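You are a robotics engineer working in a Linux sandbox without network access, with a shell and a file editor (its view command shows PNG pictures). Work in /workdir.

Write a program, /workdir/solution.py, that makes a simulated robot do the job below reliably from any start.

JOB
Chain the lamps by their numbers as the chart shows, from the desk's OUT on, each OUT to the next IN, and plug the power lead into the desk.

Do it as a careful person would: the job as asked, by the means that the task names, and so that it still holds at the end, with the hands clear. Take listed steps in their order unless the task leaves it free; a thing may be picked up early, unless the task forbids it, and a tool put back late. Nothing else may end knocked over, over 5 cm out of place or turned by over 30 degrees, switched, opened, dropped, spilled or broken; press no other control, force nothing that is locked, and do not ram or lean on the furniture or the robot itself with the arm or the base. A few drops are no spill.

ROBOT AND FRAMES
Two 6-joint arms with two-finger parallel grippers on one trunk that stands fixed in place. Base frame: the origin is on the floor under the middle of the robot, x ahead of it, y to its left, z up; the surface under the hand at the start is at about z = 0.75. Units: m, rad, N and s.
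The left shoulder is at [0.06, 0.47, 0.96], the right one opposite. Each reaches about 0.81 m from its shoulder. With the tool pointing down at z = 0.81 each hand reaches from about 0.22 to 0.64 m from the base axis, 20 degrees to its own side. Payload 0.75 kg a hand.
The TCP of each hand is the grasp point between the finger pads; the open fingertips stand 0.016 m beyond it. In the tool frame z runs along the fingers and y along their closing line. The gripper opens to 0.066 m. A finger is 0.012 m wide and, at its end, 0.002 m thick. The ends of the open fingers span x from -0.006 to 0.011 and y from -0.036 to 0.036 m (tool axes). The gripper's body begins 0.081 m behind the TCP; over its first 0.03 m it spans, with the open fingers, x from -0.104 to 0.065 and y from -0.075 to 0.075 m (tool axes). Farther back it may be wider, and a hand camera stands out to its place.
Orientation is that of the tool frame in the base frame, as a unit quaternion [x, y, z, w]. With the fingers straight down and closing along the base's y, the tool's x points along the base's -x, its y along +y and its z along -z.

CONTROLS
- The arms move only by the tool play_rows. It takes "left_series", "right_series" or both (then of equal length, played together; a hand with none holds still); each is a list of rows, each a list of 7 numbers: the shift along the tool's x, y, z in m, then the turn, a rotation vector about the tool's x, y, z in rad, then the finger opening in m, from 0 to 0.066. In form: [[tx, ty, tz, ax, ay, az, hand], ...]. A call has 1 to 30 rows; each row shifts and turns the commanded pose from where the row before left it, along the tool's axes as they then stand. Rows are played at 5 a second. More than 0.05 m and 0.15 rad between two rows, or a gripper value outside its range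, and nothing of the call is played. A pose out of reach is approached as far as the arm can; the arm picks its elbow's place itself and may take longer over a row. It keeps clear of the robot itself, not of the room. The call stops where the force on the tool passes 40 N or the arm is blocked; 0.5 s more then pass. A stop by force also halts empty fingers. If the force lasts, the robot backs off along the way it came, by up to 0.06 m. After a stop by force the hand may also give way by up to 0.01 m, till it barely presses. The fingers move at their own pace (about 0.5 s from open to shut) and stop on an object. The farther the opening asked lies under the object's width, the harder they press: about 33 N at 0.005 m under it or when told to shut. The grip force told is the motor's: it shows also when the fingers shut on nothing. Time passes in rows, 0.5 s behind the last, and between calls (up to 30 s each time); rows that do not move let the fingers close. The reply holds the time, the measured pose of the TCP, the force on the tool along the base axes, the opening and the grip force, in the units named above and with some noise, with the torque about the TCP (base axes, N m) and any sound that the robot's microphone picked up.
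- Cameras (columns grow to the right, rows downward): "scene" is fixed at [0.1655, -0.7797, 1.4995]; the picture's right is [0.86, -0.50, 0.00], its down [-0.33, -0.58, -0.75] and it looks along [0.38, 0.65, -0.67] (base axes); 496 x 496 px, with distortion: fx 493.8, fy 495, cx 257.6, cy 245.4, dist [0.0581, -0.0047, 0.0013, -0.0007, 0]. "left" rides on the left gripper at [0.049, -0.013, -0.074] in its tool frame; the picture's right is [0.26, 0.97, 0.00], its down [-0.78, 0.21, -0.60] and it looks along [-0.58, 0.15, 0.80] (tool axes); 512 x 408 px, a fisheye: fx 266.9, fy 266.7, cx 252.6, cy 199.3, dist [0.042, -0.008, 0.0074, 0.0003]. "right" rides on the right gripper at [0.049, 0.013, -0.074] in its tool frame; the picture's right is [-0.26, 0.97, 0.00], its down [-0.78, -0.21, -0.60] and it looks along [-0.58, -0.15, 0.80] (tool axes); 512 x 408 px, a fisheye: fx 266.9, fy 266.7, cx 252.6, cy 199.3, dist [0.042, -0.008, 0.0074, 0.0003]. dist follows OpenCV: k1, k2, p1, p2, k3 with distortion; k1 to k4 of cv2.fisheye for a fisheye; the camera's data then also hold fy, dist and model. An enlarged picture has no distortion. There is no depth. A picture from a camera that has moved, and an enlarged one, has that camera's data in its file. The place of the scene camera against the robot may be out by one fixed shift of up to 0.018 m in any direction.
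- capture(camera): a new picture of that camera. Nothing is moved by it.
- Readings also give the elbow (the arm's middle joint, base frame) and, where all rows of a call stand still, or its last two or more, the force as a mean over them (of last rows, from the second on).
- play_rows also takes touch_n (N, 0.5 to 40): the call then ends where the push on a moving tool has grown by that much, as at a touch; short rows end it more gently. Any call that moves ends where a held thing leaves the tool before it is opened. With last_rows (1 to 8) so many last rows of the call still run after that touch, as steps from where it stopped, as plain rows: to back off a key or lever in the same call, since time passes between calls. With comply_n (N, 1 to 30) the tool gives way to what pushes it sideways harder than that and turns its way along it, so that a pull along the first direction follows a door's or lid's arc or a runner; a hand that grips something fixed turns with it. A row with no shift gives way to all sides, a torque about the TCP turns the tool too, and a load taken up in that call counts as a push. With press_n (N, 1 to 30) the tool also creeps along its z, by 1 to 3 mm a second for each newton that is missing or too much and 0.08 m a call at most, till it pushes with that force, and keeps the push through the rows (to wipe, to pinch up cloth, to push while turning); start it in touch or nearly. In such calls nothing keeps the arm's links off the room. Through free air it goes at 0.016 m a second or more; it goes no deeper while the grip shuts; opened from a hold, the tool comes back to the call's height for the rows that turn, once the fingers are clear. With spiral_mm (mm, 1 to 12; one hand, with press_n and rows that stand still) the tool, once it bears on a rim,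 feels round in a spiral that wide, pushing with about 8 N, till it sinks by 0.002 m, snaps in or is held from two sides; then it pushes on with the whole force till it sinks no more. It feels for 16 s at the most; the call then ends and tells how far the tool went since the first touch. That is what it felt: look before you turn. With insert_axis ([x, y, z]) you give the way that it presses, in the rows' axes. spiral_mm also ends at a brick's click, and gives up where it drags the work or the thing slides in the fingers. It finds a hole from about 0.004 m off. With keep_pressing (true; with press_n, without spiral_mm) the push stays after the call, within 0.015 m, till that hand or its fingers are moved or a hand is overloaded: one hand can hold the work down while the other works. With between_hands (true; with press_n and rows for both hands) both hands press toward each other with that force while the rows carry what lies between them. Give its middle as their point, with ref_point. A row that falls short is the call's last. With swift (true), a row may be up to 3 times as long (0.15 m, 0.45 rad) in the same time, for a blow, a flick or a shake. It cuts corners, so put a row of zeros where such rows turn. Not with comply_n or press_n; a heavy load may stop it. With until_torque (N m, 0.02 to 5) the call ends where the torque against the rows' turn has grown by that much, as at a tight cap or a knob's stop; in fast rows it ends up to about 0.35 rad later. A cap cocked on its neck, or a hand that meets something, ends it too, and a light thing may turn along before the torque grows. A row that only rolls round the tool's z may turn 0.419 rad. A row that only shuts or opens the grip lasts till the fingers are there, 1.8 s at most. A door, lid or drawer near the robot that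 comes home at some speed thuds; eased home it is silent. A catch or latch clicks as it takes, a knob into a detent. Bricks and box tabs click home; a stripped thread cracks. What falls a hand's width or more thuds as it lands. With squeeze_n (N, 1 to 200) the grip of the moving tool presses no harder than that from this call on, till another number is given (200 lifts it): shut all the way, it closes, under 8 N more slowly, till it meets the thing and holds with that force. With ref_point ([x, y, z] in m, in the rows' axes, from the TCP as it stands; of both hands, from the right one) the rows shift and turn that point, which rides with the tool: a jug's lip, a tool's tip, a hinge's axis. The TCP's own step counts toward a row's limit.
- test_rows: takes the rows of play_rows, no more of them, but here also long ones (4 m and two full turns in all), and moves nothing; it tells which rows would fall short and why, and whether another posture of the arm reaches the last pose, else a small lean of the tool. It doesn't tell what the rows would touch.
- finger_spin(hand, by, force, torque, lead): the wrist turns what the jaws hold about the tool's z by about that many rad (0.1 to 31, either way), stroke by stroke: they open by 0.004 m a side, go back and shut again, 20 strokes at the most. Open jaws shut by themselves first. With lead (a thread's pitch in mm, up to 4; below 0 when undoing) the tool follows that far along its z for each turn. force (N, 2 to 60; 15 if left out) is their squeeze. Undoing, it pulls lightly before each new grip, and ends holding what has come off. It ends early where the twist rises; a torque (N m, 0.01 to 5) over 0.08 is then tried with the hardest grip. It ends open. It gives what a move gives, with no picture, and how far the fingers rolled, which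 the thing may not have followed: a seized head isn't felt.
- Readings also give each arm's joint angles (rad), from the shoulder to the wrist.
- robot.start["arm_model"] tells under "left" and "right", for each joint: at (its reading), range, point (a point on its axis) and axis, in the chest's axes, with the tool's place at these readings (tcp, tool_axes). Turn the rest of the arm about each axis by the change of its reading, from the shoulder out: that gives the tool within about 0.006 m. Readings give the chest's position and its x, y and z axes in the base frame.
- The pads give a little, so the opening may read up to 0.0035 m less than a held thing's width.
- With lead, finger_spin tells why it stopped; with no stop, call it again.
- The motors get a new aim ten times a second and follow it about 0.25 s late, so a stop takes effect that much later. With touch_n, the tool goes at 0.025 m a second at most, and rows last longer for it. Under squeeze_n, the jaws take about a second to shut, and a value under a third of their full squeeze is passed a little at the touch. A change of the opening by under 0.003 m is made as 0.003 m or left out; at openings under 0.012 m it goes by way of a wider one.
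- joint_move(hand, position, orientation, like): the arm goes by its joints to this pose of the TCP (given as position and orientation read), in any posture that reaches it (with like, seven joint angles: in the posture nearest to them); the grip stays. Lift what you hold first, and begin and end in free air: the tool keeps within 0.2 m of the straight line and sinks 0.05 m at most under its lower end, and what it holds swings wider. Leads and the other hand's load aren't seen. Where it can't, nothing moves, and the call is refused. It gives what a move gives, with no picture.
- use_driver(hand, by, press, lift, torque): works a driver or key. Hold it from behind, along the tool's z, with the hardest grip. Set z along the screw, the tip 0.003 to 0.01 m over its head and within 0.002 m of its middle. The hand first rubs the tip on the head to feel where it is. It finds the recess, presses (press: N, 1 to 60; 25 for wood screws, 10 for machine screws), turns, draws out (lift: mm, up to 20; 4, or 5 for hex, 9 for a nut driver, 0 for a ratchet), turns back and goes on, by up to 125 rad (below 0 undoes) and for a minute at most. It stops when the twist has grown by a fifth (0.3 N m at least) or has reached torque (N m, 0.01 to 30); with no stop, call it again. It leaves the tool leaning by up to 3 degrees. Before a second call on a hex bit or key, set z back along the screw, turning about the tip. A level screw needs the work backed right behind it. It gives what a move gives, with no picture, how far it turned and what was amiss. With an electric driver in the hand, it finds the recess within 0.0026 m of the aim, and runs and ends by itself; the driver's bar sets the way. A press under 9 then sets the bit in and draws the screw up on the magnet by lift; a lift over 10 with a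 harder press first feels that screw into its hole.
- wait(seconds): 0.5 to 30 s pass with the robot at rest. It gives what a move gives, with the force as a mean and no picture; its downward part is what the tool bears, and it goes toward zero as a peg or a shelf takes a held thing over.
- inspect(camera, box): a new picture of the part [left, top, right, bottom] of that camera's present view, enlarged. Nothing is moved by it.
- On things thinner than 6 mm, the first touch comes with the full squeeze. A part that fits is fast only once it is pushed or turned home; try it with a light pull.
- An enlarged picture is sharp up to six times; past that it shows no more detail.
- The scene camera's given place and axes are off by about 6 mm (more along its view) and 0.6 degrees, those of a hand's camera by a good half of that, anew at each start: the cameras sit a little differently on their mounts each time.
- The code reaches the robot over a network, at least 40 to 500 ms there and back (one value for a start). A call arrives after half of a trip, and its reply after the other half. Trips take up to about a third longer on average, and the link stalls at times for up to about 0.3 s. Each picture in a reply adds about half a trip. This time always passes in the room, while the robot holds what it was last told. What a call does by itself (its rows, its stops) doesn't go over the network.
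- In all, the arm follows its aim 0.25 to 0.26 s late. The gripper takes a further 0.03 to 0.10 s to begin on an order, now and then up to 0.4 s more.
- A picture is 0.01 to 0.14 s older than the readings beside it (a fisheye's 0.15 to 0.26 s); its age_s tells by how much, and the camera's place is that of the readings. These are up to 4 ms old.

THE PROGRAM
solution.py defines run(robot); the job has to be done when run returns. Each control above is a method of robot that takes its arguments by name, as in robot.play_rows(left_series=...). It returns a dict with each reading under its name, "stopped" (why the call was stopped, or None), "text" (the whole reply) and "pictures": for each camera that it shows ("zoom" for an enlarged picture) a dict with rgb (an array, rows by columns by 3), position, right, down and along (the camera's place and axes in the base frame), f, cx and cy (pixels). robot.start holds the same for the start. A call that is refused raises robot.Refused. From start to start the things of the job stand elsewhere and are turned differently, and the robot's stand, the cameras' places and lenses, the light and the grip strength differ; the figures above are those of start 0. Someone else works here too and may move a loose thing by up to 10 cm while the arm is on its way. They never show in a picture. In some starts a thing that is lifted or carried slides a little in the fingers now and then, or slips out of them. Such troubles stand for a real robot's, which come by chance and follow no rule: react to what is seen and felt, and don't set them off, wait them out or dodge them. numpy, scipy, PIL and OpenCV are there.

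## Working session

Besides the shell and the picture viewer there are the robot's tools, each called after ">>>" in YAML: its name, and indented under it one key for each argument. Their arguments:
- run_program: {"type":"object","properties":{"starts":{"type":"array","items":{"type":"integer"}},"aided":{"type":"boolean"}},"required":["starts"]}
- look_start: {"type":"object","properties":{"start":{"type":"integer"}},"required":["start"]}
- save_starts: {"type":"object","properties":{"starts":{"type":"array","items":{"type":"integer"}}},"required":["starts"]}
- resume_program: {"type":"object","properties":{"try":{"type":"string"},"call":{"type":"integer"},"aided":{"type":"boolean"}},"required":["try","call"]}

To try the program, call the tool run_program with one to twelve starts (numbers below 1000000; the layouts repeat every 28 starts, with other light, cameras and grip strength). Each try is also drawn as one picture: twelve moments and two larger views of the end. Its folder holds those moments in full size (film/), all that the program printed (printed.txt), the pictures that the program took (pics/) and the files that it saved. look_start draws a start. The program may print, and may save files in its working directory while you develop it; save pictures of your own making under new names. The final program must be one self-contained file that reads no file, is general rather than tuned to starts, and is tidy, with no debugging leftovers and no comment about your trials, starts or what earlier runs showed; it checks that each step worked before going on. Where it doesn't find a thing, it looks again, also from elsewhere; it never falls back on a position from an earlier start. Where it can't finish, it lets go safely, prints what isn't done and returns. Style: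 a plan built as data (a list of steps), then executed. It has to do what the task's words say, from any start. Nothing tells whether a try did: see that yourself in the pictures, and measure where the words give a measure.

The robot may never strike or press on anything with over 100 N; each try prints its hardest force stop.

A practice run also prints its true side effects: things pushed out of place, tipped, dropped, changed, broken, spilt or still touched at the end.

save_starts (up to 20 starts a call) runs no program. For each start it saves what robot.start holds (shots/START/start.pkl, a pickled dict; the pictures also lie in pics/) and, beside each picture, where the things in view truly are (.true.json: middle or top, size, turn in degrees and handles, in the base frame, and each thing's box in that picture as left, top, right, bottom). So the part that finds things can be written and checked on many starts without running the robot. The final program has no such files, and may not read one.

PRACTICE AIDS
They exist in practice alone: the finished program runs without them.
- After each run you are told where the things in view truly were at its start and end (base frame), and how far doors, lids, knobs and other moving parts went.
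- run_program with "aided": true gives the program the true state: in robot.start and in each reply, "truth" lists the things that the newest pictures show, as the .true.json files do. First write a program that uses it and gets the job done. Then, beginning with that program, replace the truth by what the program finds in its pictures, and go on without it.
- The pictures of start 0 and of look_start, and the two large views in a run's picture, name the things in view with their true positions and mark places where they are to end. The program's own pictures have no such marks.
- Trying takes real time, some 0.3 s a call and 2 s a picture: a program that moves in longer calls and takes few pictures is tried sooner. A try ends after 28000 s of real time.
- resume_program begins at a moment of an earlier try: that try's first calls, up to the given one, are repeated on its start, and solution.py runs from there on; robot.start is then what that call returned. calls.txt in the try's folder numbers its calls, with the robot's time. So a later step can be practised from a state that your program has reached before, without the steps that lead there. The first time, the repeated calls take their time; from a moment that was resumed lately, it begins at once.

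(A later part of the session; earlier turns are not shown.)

```bash
cd /workdir && sed -n 80,210p src/e_dock.py
```

```text
        plug = Plug(self.plug.colour, guess)
        if plug.colour == POWER:
            plug.shift(view, search, with_tip)
            plug.refine(view, HELD_SPREAD * 0.6, (1.5, 1, 0.6, 0.5), with_tip=with_tip)
        else:
            plug.shift(view, search)
            rough = plug.pose
            plug.refine(view, HELD_SPREAD, (1.5, 1))
            plug.refine(view, HELD_SPREAD, (0.8, 0.5, 0.4), rough, with_tip=with_tip, any_change=True)
        return plug

    def best_fit(self, view, with_tip):
        """The plug where it sat, unless it shows clearly better as slid in the fingers."""
        guess, ends = view.tool @ self.seat, np.outer((-30 * MM, 10 * MM), X)

        def merit(plug):
            return plug.quality - 15 * np.abs(place(inverse(guess) @ plug.pose, ends) - ends).max()

        fits = [self.fit(view, guess, (0, 0, 0), with_tip)]
        if fits[0].quality < 0.88:
            fits.append(self.fit(view, guess, (6, 1, 1), with_tip))
        if max(plug.quality for plug in fits) < 0.75:
            slid = Plug(self.plug.colour, guess).search_slid(view, self.grasp.along)
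            fits += [self.fit(view, pose @ frame(-X * back * MM), (1, 1, 1), with_tip)
                     for pose in (guess, slid) for back in (0, 3, 6)]
        return max(fits, key=merit)

    def look(self, with_tip=True):
        """Measure how the plug sits in the fingers; gives the picture with the plug masked."""
        self.check()
        view, colour = self.hand.look(place(self.pose, -X * 2 * MM), half=95), self.plug.colour
        fingers = view.blocked
        if colour != POWER:     # a coloured plug stands out against the farther finger
            view.blocked = self.hand.finger_mask(view, np.sign(self.hand.mount[1, 3]))
        view.blocked = view.blocked | other_cords(view, colour, HUES)
        plug = self.best_fit(view, with_tip)
        if not plug.seen:
            raise Failure(f"the {colour} plug isn't seen in the fingers")
        self.plug.pose, self.seat = plug.pose, inverse(view.tool) @ plug.pose
        self.covered = plug.tipless or plug.is_covered(view, self.grasp.along - 4 * MM)
        view.blocked = fingers
        plug.hide(view)
        return view


class Docking:
    """Leads a held plug into a socket, by pictures that show both."""

    def __init__(self, hold, socket):
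        self.hold, self.hand, self.socket = hold, hold.hand, socket
        self.mouth = socket.pose
        self.length = hold.plug.tip[1, 0]
        self.hand.heard_snap = False

    @property
    def tip(self):
        """Where the plug's tip is, from the middle of the socket's mouth."""
        return place(inverse(self.mouth) @ self.hold.pose, X * self.length)

    def tool_at(self, depth, across=(0, 0), lean=(0, 0, 0)):
        tip = self.mouth @ frame((depth, *across), turn(lean))
        return self.hold.tool_for(tip @ frame(-X * self.length))

    def approach(self, depth, across=(0, 0)):
        """The tool's pose with the tip before the mouth, if the plug still sits well."""
        if not SAFE_TILTS[0] < self.hold.tilt < SAFE_TILTS[1]:
            raise Failure(f"the {self.hold.plug.colour} plug has turned in the fingers")
        return self.tool_at(depth, across)

    def observe(self, search=3, with_tip=True):
        """Measure the plug and the socket anew; tells whether the socket was seen."""
        view = self.hold.look(with_tip)
        edges = self.socket.outline(10)
        edges[:, :3] -= self.socket.centre
        rough = best_shift(view, view.grey, self.mouth, edges,
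                           lattice(search, search, 0, step=0.5), depth=0.7 * MM)[0]
        spread = np.r_[3 * MM, 3 * MM, MM if search < 5 else 2 * MM, [0.3 * DEG] * 3]
        fit = fit_outline(view, view.grey, rough, lambda _: edges, spread, (1, 0.6, 0.5))
        seen = fit.share > 0.6 and fit.agreeing.sum() >= 12
        if seen:
            self.mouth = frame(fit.pose[:3, 3], self.mouth[:3, :3])
        return seen

    def press(self, depth, across, force, lean=(0, 0, 0)):
        contact = self.mouth @ frame((depth - 4 * MM, *across))
        return self.hand.press(self.tool_at(depth, across, lean), contact, force)

    def line_up(self, across):
        """Bring the tip close before the mouth, each joint moving the way it will go on."""
        for depth, learn in ((-15, 0.9), (-10, 0.6)):
            self.hand.glide(self.approach(depth * MM, across), learn)
        for depth in (-6, -4.5, -3.5, -3.5):
            self.hand.glide(self.approach(depth * MM, across), 0.5)
            self.observe(with_tip=not self.socket.round)
            if np.abs(self.tip[1:] - across).max() < MM:
                break

    def try_entry(self, across):
        """Press lightly; tells whether the tip has gone into the mouth."""
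        self.hand.glide(self.approach(-MM, across))
        for depth, force in ((1, 2), (2, 5)):
            self.press(depth * MM, across, force)
        self.observe(search=4, with_tip=False)
        for force in (8, 10):
            self.press(self.tip[0] + 2 * MM, self.tip[1:], force)
        return self.tip[0] > MM

    def enter(self):
        """Set the tip into the mouth; after a miss it draws back and tries a little beside."""
        for across in NUDGES:
            self.hand.glide(self.approach(-STAND_OFF))
            if not self.observe(search=14):
                raise Failure("the socket isn't seen past the plug")
            self.line_up(across)
            if self.try_entry(across):
                self.socket.unit.pose[:2, 3] += (self.mouth - self.socket.pose)[:2, 3]
                return
            self.press(self.tip[0] - 4 * MM, self.tip[1:], -3)
        raise Failure("the plug doesn't go into the socket")

    def push_home(self):
        """Push harder and harder; tells whether the plug has clicked."""
        for force, *lean in PUSHES:
            if self.hand.heard_snap or np.linalg.norm(self.hand.force) > HARDEST_READING:
                break
            if self.press(self.tip[0] + 2 * MM, self.tip[1:], force, np.r_[0, lean] * DEG):
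                break
        return self.hand.heard_snap
```

```bash
cd /workdir && cat src/f_job.py
```

```text
# ---------------------------------------------------------------- the job

# Tilts and skews of a grasp, the most wanted first.
DOCKING_TILTS = np.array([18, 22, 26, 30, 35]) * DEG
CARRYING_TILTS = np.array([18, 8, 0, 26, 35]) * DEG
SKEWS = np.array([0, 22, -22]) * DEG
TRAVEL_HEIGHT = 0.82
CORD_SWING = 0.11       # the length over which a cord bends when its plug is moved aside
CORD_REACH = 0.27       # how far apart the cord lets its plugs lie without a pull
TIPPING_ROLL = 54 * DEG
SLIDING_PUSHES = (2, 5, 8, 11, 13, 15, *[17] * 10)
FLUSH = 3 * MM          # how far a plug that has clicked may seem to stand out
ATTEMPTS = 14


@dataclass(eq=False)
class Step:
    """Put a plug into a socket."""
    title: str
    socket: Socket
    plug: Plug              # as it was last seen
    twin: "Step" = None     # the step for the lead's other plug

    @property
    def colour(self):
        return self.plug.colour

    def hindrance(self, later, poses, margin=0.0):
        """How far a later step's plug, at these poses, is in the way of this step's lead.

        It must keep out of the lanes before both sockets. Unless its own socket lies between
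        them, it must also keep out of the cord's arch, which it would hook when carried out.
        """
        sockets = [step.socket for step in (self, self.twin) if step not in (None, later)]
        ends = np.array([socket.pose[:2, 3] for socket in sockets])
        half = np.ptp(ends[:, 1]) / 2
        depths = [socket.intrusion(poses, margin) for socket in sockets]
        if half and abs(later.socket.pose[1, 3] - ends[:, 1].mean()) > half:
            ahead, aside = ((poses @ np.r_[BODY.mean(axis=0), 1])[..., :2] - ends.mean(axis=0)).T
            arch = 0.05 + 0.11 * np.sqrt(np.maximum(1 - (aside / half) ** 2, 0))
            depths.append(np.minimum(arch + ahead, half - np.abs(aside)) + margin)
        return np.max(depths, axis=0)


def easiest(options, ease):
    """The first option that is easy, or else the least hard one, with its ease."""
    best = (None, -np.inf)
    for option in options:
        value = ease(option)
        if value > best[1]:
            best = (option, value)
        if value >= 1:
            break
    return best


class Job:
    def __init__(self, robot):
        self.hands = [Hand(robot, "left"), Hand(robot, "right")]
        self.rig = Rig(self.hands)
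        self.working = None     # the hand that is over the bench
        self.plan = []

    @property
    def waiting(self):
        """The steps that are still to be done, in their order."""
        return list(dict.fromkeys(step for step in self.plan if not step.socket.lead))

    # -- getting about

    def travel(self, hand, pose, pace=0.04):
        """Go to a pose, clear of all that lies on the bench, with the other hand out of the way."""
        if self.working not in (None, hand):
            self.park(self.working)
        self.working = hand
        start, end = (shifted(at, Z * max(TRAVEL_HEIGHT - at[2, 3], 0)) for at in (hand.pose, pose))
        rise, descent = ([way] if low[2, 3] < TRAVEL_HEIGHT else []
                         for way, low in ((start, hand.pose), (pose, pose)))
        hand.move(*rise, *hand.halfway(start, end), end, *descent, pace=pace)

    def park(self, hand):
        self.working = None
        self.travel(hand, pointing((0.30, 0.40 * hand.side, 1.0), 0))
        self.working = None

    def hand_at(self, y):
        return self.hands[0] if y > 0 else self.hands[1]

    def view_from(self, hand, position, tilt, *part):
        """A picture from about this place, as far as the arm takes it with ease."""
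        options = [pointing(position + Y * hand.side * aside, tilt + lean * DEG)
                   for aside in (0, 0.04, 0.08, 0.12) for lean in (0, -10, 10, -20)]
        hand.opening = WIDE_OPEN
        self.travel(hand, easiest(options, lambda pose: hand.ease(pose) + 0.3)[0])
        return hand.look(*part)

    # -- finding the lamps and the desk

    def find_fingers(self, hand):
        for x, y in ((0.27, 0.16), (0.25, 0.30), (0.30, 0.08), (0.22, 0.22)):
            self.travel(hand, pointing((x, y * hand.side, 0.95), 0))
            if hand.find_fingers():
                return
        raise Failure(f"the {hand.name} camera doesn't show its fingers")

    def find_row(self, hand):
        """About how far ahead the lamps' fronts stand."""
        if self.rig.units:
            return self.rig.front
        for x, y in ((0.36, 0.12), (0.36, 0.32), (0.42, 0.10), (0.30, 0.10)):
            view = self.view_from(hand, np.array([x, y * hand.side, 1.02]), 30 * DEG)
            labels = label_places(view)
            if labels:
                return np.median(labels, axis=0)[0] - LABEL_CENTRE[0]
        raise Failure("no lamp is seen")

    def scan_row(self, hand, back, height, first):
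        """Pass along the hand's half of the row till nothing more is to be found there."""
        front = self.find_row(hand)
        for y in hand.side * np.arange(first, 0.62, 0.11):
            view = self.view_from(hand, np.array([front - back, y, height]), 30 * DEG)
            self.rig.sight_lamps(hand, view)
            if self.rig.lamps and not self.rig.desk:
                self.rig.sight_desk(hand, view)
            outermost = max((unit.pose[1, 3] * hand.side for unit in self.rig.units), default=0)
            if y * hand.side > outermost + (0.05 if self.rig.desk else 0.2):
                break

    def survey(self):
        for hand in self.hands:
            self.park(hand)
        for back, height, first in ((0.07, 0.89, 0.03), (0.085, 0.90, 0.08), (0.055, 0.91, 0.05)):
            for hand in self.hands:
                if hand.mount is hand.given_mount:
                    self.find_fingers(hand)
                self.scan_row(hand, back, height, first)
            if len(self.rig.lamps) == LAMP_COUNT and self.rig.desk:
                return
        raise Failure(f"{len(self.rig.lamps)} lamps and {'a' if self.rig.desk else 'no'} desk are seen")

    def sweep(self, count):
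        """The y's from which the bench before the whole row is overlooked."""
        ys = [socket.pose[1, 3] for socket in self.rig.sockets]
        return np.linspace(min(ys) + 0.02, max(ys) + 0.02, count)

    def calibrate(self):
        """See the row once more, with the arms about as they are when they take plugs."""
        for y in self.sweep(6):
            hand = self.hand_at(y)
            view = self.view_from(hand, np.array([self.rig.front - 0.11, y, 0.92]), 0)
            self.rig.sight_again(hand, view)
        self.rig.note_gaps()

    # -- finding plugs

    def overlook(self, x, y, height=1.0):
        """The map of the bench round a place."""
        front = self.rig.front_at(y)
        middle = np.array([min(x, front - 0.105), y, BENCH])
        view = self.view_from(self.hand_at(y), np.array([middle[0] - 0.055, y, height]), 8 * DEG,
                              middle, 120)
        for socket in self.rig.sockets:
            if socket.lead:
                Plug(socket.lead, socket.pose).hide(view)
        return Overview(view, front)

    def find_leads(self):
        """Each lead as its left and its right plug, seen from the bend of its cord."""
        found = {colour: [] for colour in LEAD_COLOURS}
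        for back, count, enough in ((0.10, 5, 2), (0.21, 5, 1), (0.13, 8, 1)):
            for y in self.sweep(count)[::-1]:
                overview = self.overlook(self.rig.front - back, y)
                for colour, known in found.items():
                    clear = [plug for plug in overview.plugs(colour) if plug.quality > 0.6]
                    found[colour] = distinct(known + clear)[:2]
            if all(len(plugs) >= enough for plugs in found.values()):
                return [self.left_and_right(plugs) for plugs in found.values()]
        missing = [colour for colour, plugs in found.items() if not plugs]
        raise Failure(f"no {' or '.join(missing)} lead is seen")

    @staticmethod
    def left_and_right(plugs):
        """A lead's plugs in the order that leaves its cord uncrossed; from one, a guess at both."""
        leftward = unit_vector(sum(plug.lying[:3, 1] for plug in plugs) + 0.5 * Y)
        if len(plugs) == 1:
            return [Plug(plugs[0].colour, shifted(plugs[0].pose, side * leftward * 28 * MM))
                    for side in (1, -1)]
        return sorted(plugs, key=lambda plug: -leftward @ plug.middle)

    def identify(self, plugs):
        """Give plugs of one colour to the steps whose plugs lay nearest; tells which these are."""
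        steps = [step for step in self.waiting if plugs and step.colour == plugs[0].colour]
        apart = [[np.sum((step.plug.middle - plug.middle) ** 2) for plug in plugs] for step in steps]
        pairs = list(zip(*linear_sum_assignment(apart))) if steps else []
        for row, column in pairs:
            steps[row].plug = plugs[column]
        return [steps[row] for row, _ in pairs]

    def find_plug(self, step, overview):
        """Find a step's plug anew, from farther and farther round; or else the lead's other one."""
        wanted = sum(other.colour == step.colour for other in self.waiting)
        x, y = np.mean([other.plug.middle[:2] for other in self.waiting
                        if other.colour == step.colour], axis=0)
        places = [(x, y), step.plug.middle[:2], (x - 0.06, y + 0.07, 0.96), (x - 0.06, y - 0.07, 0.96)]
        places += [(self.rig.front - back, along) for back in (0.10, 0.21)
                   for along in sorted(self.sweep(5), key=lambda along: abs(along - y))]
        found = [plug for plug in overview.plugs(step.colour)
                 if abs(plug.middle[1] - overview.view.eye[1]) < 0.1]
        for index, position in enumerate(places):
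            clear = sum(plug.quality > 0.65 for plug in found)
            if clear >= wanted or (found and index >= (4 if clear else 9)):
                break
            found = distinct(found + self.overlook(*position).plugs(step.colour))
        if not found:
            raise Failure(f"no loose {step.colour} plug is seen")
        if step not in self.identify(found[:wanted]):
            step.plug, step.twin.plug = step.twin.plug, step.plug

    # -- choosing how to take a plug and where to put it

    def grasp_ease(self, grasp, plug_pose):
        tool = plug_pose @ grasp.pose
        if self.rig.clearance(tool, grasp.opening) < 2 * MM:
            return -1.0
        return grasp.hand.ease(tool) + 0.3

    @staticmethod
    def dock_ease(grasp, socket):
        return min(grasp.hand.ease(socket.pose @ frame(-X * back) @ grasp.shut.pose)
                   for back in (0, STAND_OFF + 10 * MM))

    def best_docker(self, socket):
        return easiest((Grasp(*way) for way in product(self.hands, DOCKING_TILTS)),
                       lambda grasp: self.dock_ease(grasp, socket))[0]

    def grasps(self, plug, attempt, tilts, skews):
        """The ways to take a plug, with the fingers where least lies in their way."""
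        overview = plug.overview
        clutter = overview.clutter(plug)

        def in_the_way(along, half):
            zone = lattice(9, half, 0, step=1.5) + X * (along - 2 * MM)
            return overview.at(clutter, place(plug.lying, zone)).mean()

        along, snug = Grasp.along, in_the_way(Grasp.along, 24) > 0.03 or attempt % 4 == 3
        if snug:
            alongs = np.roll([-17 * MM, -24 * MM, -10 * MM], -(attempt // 2))
            along = min(alongs, key=lambda at: in_the_way(at, 12) - 0.03 * (at == alongs[0]))
        return [Grasp(hand, tilt, skew, along, snug)
                for skew in skews for hand in self.hands for tilt in tilts]

    def docking_grasp(self, plug, socket, attempt):
        """A grasp that takes the plug from where it lies right into the socket, or None."""
        grasps = self.grasps(plug, attempt, DOCKING_TILTS, SKEWS)
        docking = {grasp: self.dock_ease(grasp, socket) for grasp in grasps if not grasp.skew}
        grasp, ease = easiest(grasps, lambda grasp: min(
            docking[grasp.shut], self.grasp_ease(grasp, plug.lying)) - 0.3 * abs(grasp.skew))
        return grasp if ease > min(0.6 - 0.04 * attempt, max(docking.values()) - 0.2) else None

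    def free_spot(self, step, plug, ease, roll=0.0):
        """A near place, free and with ease(place) good, where the plug's cord will let it lie."""
        overview, anchor = plug.overview, place(plug.lying, -X * (CORD_SWING + 16 * MM))
        middles = plug.middle + lattice(140, 200, 0, step=10)
        middles = middles[np.linalg.norm(middles - anchor, axis=1) > 0.8 * CORD_SWING]
        yaws = np.arctan2(*(middles - anchor)[:, 1::-1].T)
        spots = np.array([level((*middle[:2], BENCH + BODY[1, 2]), yaw) @ frame(-BODY.mean(axis=0))
                          for middle, yaw in zip(middles, yaws)])
        spine = np.array([[ahead * MM, 0, 0, 1] for ahead in (6, -8, -17, -28)])
        points = (spots @ spine.T).transpose(0, 2, 1)[..., :3]
        free = cv2.distanceTransform((overview.clutter(plug) == 0).astype(np.uint8), cv2.DIST_L2, 3)
        room = np.minimum(overview.at(free * overview.CELL, points),
                          self.rig.front_at(points[..., 1]) - 30 * MM - points[..., 0])
        cost = (np.linalg.norm(middles - plug.middle, axis=1) + 0.03 * np.abs(yaws)
                + 0.3 * np.abs(middles[:, 1] - step.socket.pose[1, 3])
                + 400 * np.mean(np.maximum(24 * MM - room, 0) ** 2, axis=1)
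                + 0.05 * (1 - overview.at(overview.shown, points).mean(axis=1))
                + 12 * sum(socket.intrusion(spots) for socket in self.rig.sockets if socket.lead))
        waiting = self.waiting
        earlier = {other.colour: other for other in waiting[:waiting.index(step)]}
        for index, other in enumerate(earlier.values()):
            cost += (3 if index else 12) * other.hindrance(step, spots, 8 * MM)
        if step.twin and step.twin.socket.lead:
            root = place(step.twin.socket.pose, BODY[0] * X)
            cost += 12 * np.maximum(np.linalg.norm(points[:, -1] - root, axis=1) - CORD_REACH, 0)
        rolled = frame(Z * 13 * MM, turn(X * roll)) if roll else np.eye(4)
        return easiest((spots[index] @ rolled for index in np.argsort(cost)), ease)

    # -- taking and putting down

    def take(self, grasp, plug):
        """Shut the fingers on a plug, leading them by pictures."""
        hand = grasp.hand
        hand.opening = grasp.opening
        self.travel(hand, shifted(plug.lying @ frame(-X * 12 * MM), Z * 30 * MM) @ grasp.pose)
        if not plug.follow(hand.look(plug.middle, half=100), 12, 28):
            raise Failure(f"the {plug.colour} plug isn't where it was seen")
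        for height, learn in ((20, 0.9), (12, 0.6), (0, 0)):
            hand.glide(shifted(plug.lying @ grasp.pose, Z * height * MM), learn)
        view = hand.look(plug.middle, half=90)
        if not plug.follow(view, 5):
            raise Failure(f"the {plug.colour} plug isn't between the fingers")
        hand.grip(0.0)
        return Hold(grasp, plug, view)

    def lift(self, hold):
        """Lift a plug a little, drawing it from under what may lie over it."""
        hand, plug = hold.hand, hold.plug
        backward, tip = -plug.lying[:3, 0], place(plug.pose, plug.tip[1] * X)
        near_row = np.clip(tip[0] - self.rig.front_at(tip[1]) + 50 * MM, 0, 35 * MM)
        drawn = shifted(hand.pose, backward * max(-backward[0] * near_row, 25 * MM * hold.covered))
        hand.move(shifted(drawn, Z * 4 * MM), shifted(drawn, Z * 22 * MM), pace=0.015)
        hold.check()
        if hold.by_its_sides:
            hold.look()
        if hold.covered:
            hand.move(shifted(hand.pose, backward * 30 * MM), pace=0.015)
            hold.look()

    @contextmanager
    def picked_up(self, grasp, plug):
        """Gives the hold on a lifted plug; if what follows fails, the plug is laid back."""
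        hold, hand = self.take(grasp, plug), grasp.hand
        try:
            self.lift(hold)
            yield hold
        except Failure:
            if hand.opening == 0 and hand.gap > 5 * MM:
                hand.glide(shifted(hand.pose, -X * 20 * MM))
                self.carry(hold, shifted(hold.taken_at, Z * 20 * MM))
                hand.glide(shifted(hold.taken_at, Z * 3 * MM))
            raise

    def let_go(self, hand):
        """Open the fingers without a jerk and take them up and back."""
        hand.relax()
        hand.grip(max(26 * MM, hand.opening))
        hand.move(shifted(hand.pose, (-8 * MM, 0, 40 * MM)), pace=0.015)

    def carry(self, hold, tool):
        """Go to a pose; a plug that has a cord over it is kept low, so as not to hoist that."""
        if np.linalg.norm(tool[:2, 3] - hold.hand.pose[:2, 3]) < 60 * MM and hold.covered:
            hold.hand.move(tool, pace=0.015)
        else:
            self.travel(hold.hand, tool, pace=0.025)

    def put_down(self, hold, spot):
        self.carry(hold, hold.tool_for(shifted(spot, Z * 18 * MM)))
        for height, learn in ((7, 0.8), (1, 0)):
            hold.hand.glide(hold.tool_for(shifted(spot, Z * height * MM)), learn)
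        self.let_go(hold.hand)
        hold.plug.pose = spot

    def lay_free(self, step, hold, plug):
        """Put a plug that is covered or didn't lie flat down nearby, free and flat."""
        rolls, least = ((TIPPING_ROLL, -TIPPING_ROLL), 0) if hold.on_its_side else ((0,), 35 * MM)

        def ease(spot):
            far_enough = np.linalg.norm(spot[:2, 3] - plug.pose[:2, 3]) >= least
            return self.grasp_ease(hold.grasp, spot) + 0.3 if far_enough else -1

        spots = [self.free_spot(step, plug, ease, roll) for roll in rolls]
        self.put_down(hold, max(spots, key=lambda found: min(found[1], 1) - np.linalg.norm(
            found[0][:3, 3] - plug.middle))[0])

    def set_aside(self, step, attempt, onward=lambda spot: 1):
        """Move a step's plug to a free place at which onward(place) is good."""
        plug = step.plug
        grasps = self.grasps(plug, attempt, CARRYING_TILTS, (*SKEWS, np.pi))
        narrow = [replace(grasp, along=along * MM, snug=True)
                  for along in (-17, -24, -10, -29) for grasp in grasps]
        for options in (grasps, narrow):
            grasp, ease = easiest(options, lambda grasp: self.grasp_ease(grasp, plug.lying))
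            if ease >= 0.3:
                break
        else:
            raise Failure(f"the {plug.colour} plug is out of reach")

        def ease_at(spot):
            there = onward(spot)
            return there if there < 0.3 else min(there, self.grasp_ease(grasp.shut, spot) + 0.3)

        spot, ease = self.free_spot(step, plug, ease_at)
        if ease < 0.3:
            raise Failure(f"there is no place for the {plug.colour} plug")
        with self.picked_up(grasp, plug) as hold:
            self.put_down(hold, spot)

    # -- one step

    def slide_back(self, socket):
        """Slide a socket's unit against the rail by its middle; a plug's push would turn it."""
        face = level(socket.unit.pose[:3, 3] + Z * (SOCKET_HEIGHT + 6 * MM), self.rig.yaw)
        ways = (Grasp(*way, along=-4.6 * MM) for way in product(self.hands, DOCKING_TILTS[2:]))
        grasp = easiest(ways, lambda way: min(way.hand.ease(face @ frame(X * ahead) @ way.pose)
                                              for ahead in (-25 * MM, 15 * MM)))[0]
        hand, depth = grasp.hand, -2 * MM
        hand.opening = 12 * MM
        self.travel(hand, face @ frame(-X * 25 * MM) @ grasp.pose)
        for back, learn in ((14, 0.9), (7, 0.6), (2, 0)):
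            hand.glide(face @ frame(-X * back * MM) @ grasp.pose, learn)
        for force in SLIDING_PUSHES:
            contact = face @ frame(X * (depth + 2 * MM))
            stopped = hand.press(contact @ grasp.pose, contact, force)
            before, depth = depth, between(face, hand.pose @ inverse(grasp.pose))[0]
            if stopped or (force == SLIDING_PUSHES[-1] and depth < before + MM):
                break
        hand.relax()
        hand.move(shifted(hand.pose, (-15 * MM, 0, 10 * MM)), pace=0.015)
        socket.unit.pose = level(socket.unit.pose[:3, 3] + X * max(depth - 2 * MM, 0), self.rig.yaw)
        socket.unit.backed = socket.unit.follow(self.look_at(socket, 0)) is not None

    def in_the_way(self, step, overview):
        """A later step whose plug, as a map shows it, is in the way of this step's lead."""
        for colour in dict.fromkeys(later.colour for later in self.waiting):
            plugs = [plug for plug in overview.plugs(colour) if plug.quality > 0.6]
            for later in self.identify(plugs[:2]) if colour != step.colour else ():
                if step.hindrance(later, later.plug.lying) > 3 * MM:
                    return later
        return None

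    def connect(self, step, attempt):
        """One round of a step: it clears the way, brings the plug within reach or plugs it in."""
        socket, clearing = step.socket, attempt < 6
        if socket.unit.doubted:
            socket.unit.follow(self.look_at(socket, 0))
        if not socket.unit.backed:
            self.slide_back(socket)
        suspects = [later.plug.middle for later in self.waiting if later.colour != step.colour
                    and clearing and step.hindrance(later, later.plug.lying) > 3 * MM]
        for position in (*suspects, socket.pose[:3, 3]):
            overview = self.overlook(*position[:2])
            later = clearing and self.in_the_way(step, overview)
            if later:
                return self.set_aside(later, attempt)
        self.find_plug(step, overview)
        if attempt == 10 and step.twin in self.waiting and step.twin.plug.overview:
            step.plug, step.twin.plug = step.twin.plug, step.plug
        plug = copy(step.plug)
        grasp = self.docking_grasp(plug, socket, attempt)
        if not grasp:
            docker = self.best_docker(socket)
            return self.set_aside(step, attempt, lambda spot: self.grasp_ease(docker, spot))
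        with self.picked_up(grasp, step.plug) as hold:
            if hold.covered or not hold.by_its_sides:
                return self.lay_free(step, hold, plug)
            docking = Docking(hold, socket)
            self.travel(hold.hand, docking.approach(-STAND_OFF - 15 * MM, (0, 10 * MM)), pace=0.025)
            docking.enter()
        socket.lead, socket.grasp = plug.colour, Grasp(grasp.hand, grasp.tilt)
        socket.unit.backed = socket.clicked = docking.push_home()
        return self.let_go(hold.hand)

    def look_at(self, socket, aside):
        """A near picture of a socket and the rest of its unit."""
        hand = self.hand_at(socket.pose[1, 3])
        options = [pointing(place(socket.pose, (-back, aside, 0.06 + abs(aside))), tilt)
                   for back in (0.02, 0.04) for tilt in DOCKING_TILTS]
        hand.opening = WIDE_OPEN
        self.travel(hand, easiest(options, lambda pose: hand.ease(pose) + 0.4)[0])
        return hand.look(place(socket.pose, (0, -socket.offset / 2, 5 * MM)), half=110)

    def is_home(self, step):
        """Whether the step's plug sits right in its socket; one that stands out is pushed again."""
        socket, standing_out = step.socket, []
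        for aside in (0, -socket.offset / 2, socket.offset / 2):
            view, plug = self.look_at(socket, aside), Plug(step.colour, socket.pose)
            seen, rest = plug.follow(view, 10, loose=False), copy(view)
            if seen:
                plug.hide(rest)
            unit_pose = socket.unit.follow(rest)
            if unit_pose is not None and socket.looks_empty(rest):
                socket.lead = None
                return False
            if seen and unit_pose is not None:
                standing_out.append((plug.standing_out(view, unit_pose @ frame(socket.centre)), plug))
                if standing_out[-1][0] < (FLUSH if socket.clicked else MM):
                    return True
        if socket.clicked and len(standing_out) < 2:
            print(f"{step.title}: the plug has clicked, but isn't seen clearly")
            return True
        if not standing_out:
            socket.lead = None
            return False
        gap, plug = min(standing_out, key=lambda entry: entry[0])
        docking = Docking(self.take(socket.grasp, plug), socket)
        docking.observe(with_tip=False)
        socket.clicked = docking.push_home() or (socket.clicked and gap < FLUSH + MM)
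        self.let_go(docking.hand)
        return socket.clicked

    def carry_out(self, step):
        for attempt in range(ATTEMPTS):
            try:
                if not step.socket.lead:
                    self.connect(step, attempt)
                if step.socket.lead and self.is_home(step):
                    return
            except Failure as failure:
                print(f"{step.title}: {failure}")
                step.socket.unit.doubted = True
                if self.working:
                    self.let_go(self.working)
        raise Failure(f"{step.title} couldn't be plugged")

    def make_plan(self, leads):
        """The steps in the chart's order, each link with the lead that lies nearest to it."""
        desk = self.rig.desk
        chain = [("the desk's OUT", next(socket for socket in desk.sockets if not socket.round))]
        for number, lamp in enumerate(self.rig.numbered_lamps(), 1):
            inlet, outlet = (lamp.sockets[index] for index in np.argsort(lamp.lettering))
            chain += [(f"lamp {number}'s IN", inlet), (f"lamp {number}'s OUT", outlet)]
        links = list(zip(chain[0::2], chain[1::2]))
        ends = np.array([[socket.pose[1, 3] for _, socket in link] for link in links])
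        lying = np.array([[plug.middle[1] for plug in lead] for lead in leads])
        nearest = linear_sum_assignment((ends.mean(axis=1)[:, None] - lying.mean(axis=1)) ** 2)[1]
        steps = []
        for link, (start, end), index in zip(links, ends, nearest):
            plugs = leads[index] if start > end else leads[index][::-1]
            first, second = (Step(*named, plug) for named, plug in zip(link, plugs))
            first.twin, second.twin = second, first
            steps += [first, second]
        socket = next(socket for socket in desk.sockets if socket.round)
        power = Step("the desk's power socket", socket,
                     Plug(POWER, socket.pose @ frame((-0.1, 0.05, 0))))
        # A step that is already done is only checked: so the chain is gone over before the power,
        # and the plug beside the power's once more after it.
        return steps + steps[::-1] + [power, steps[0]]


def run(robot):
    job = Job(robot)
    try:
        job.survey()
        job.calibrate()
        job.plan = job.make_plan(job.find_leads())
        for step in job.plan:
            job.carry_out(step)
    except (Failure, robot.Refused) as failure:
        undone = ", ".join(step.title for step in job.waiting) if job.plan else "any socket"
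        print(f"Stopped: {failure}. Not plugged: {undone}.")
    for hand in job.hands:
        try:
            job.park(hand)
        except (Failure, robot.Refused) as failure:
            print(f"The {hand.name} hand isn't parked: {failure}.")
```

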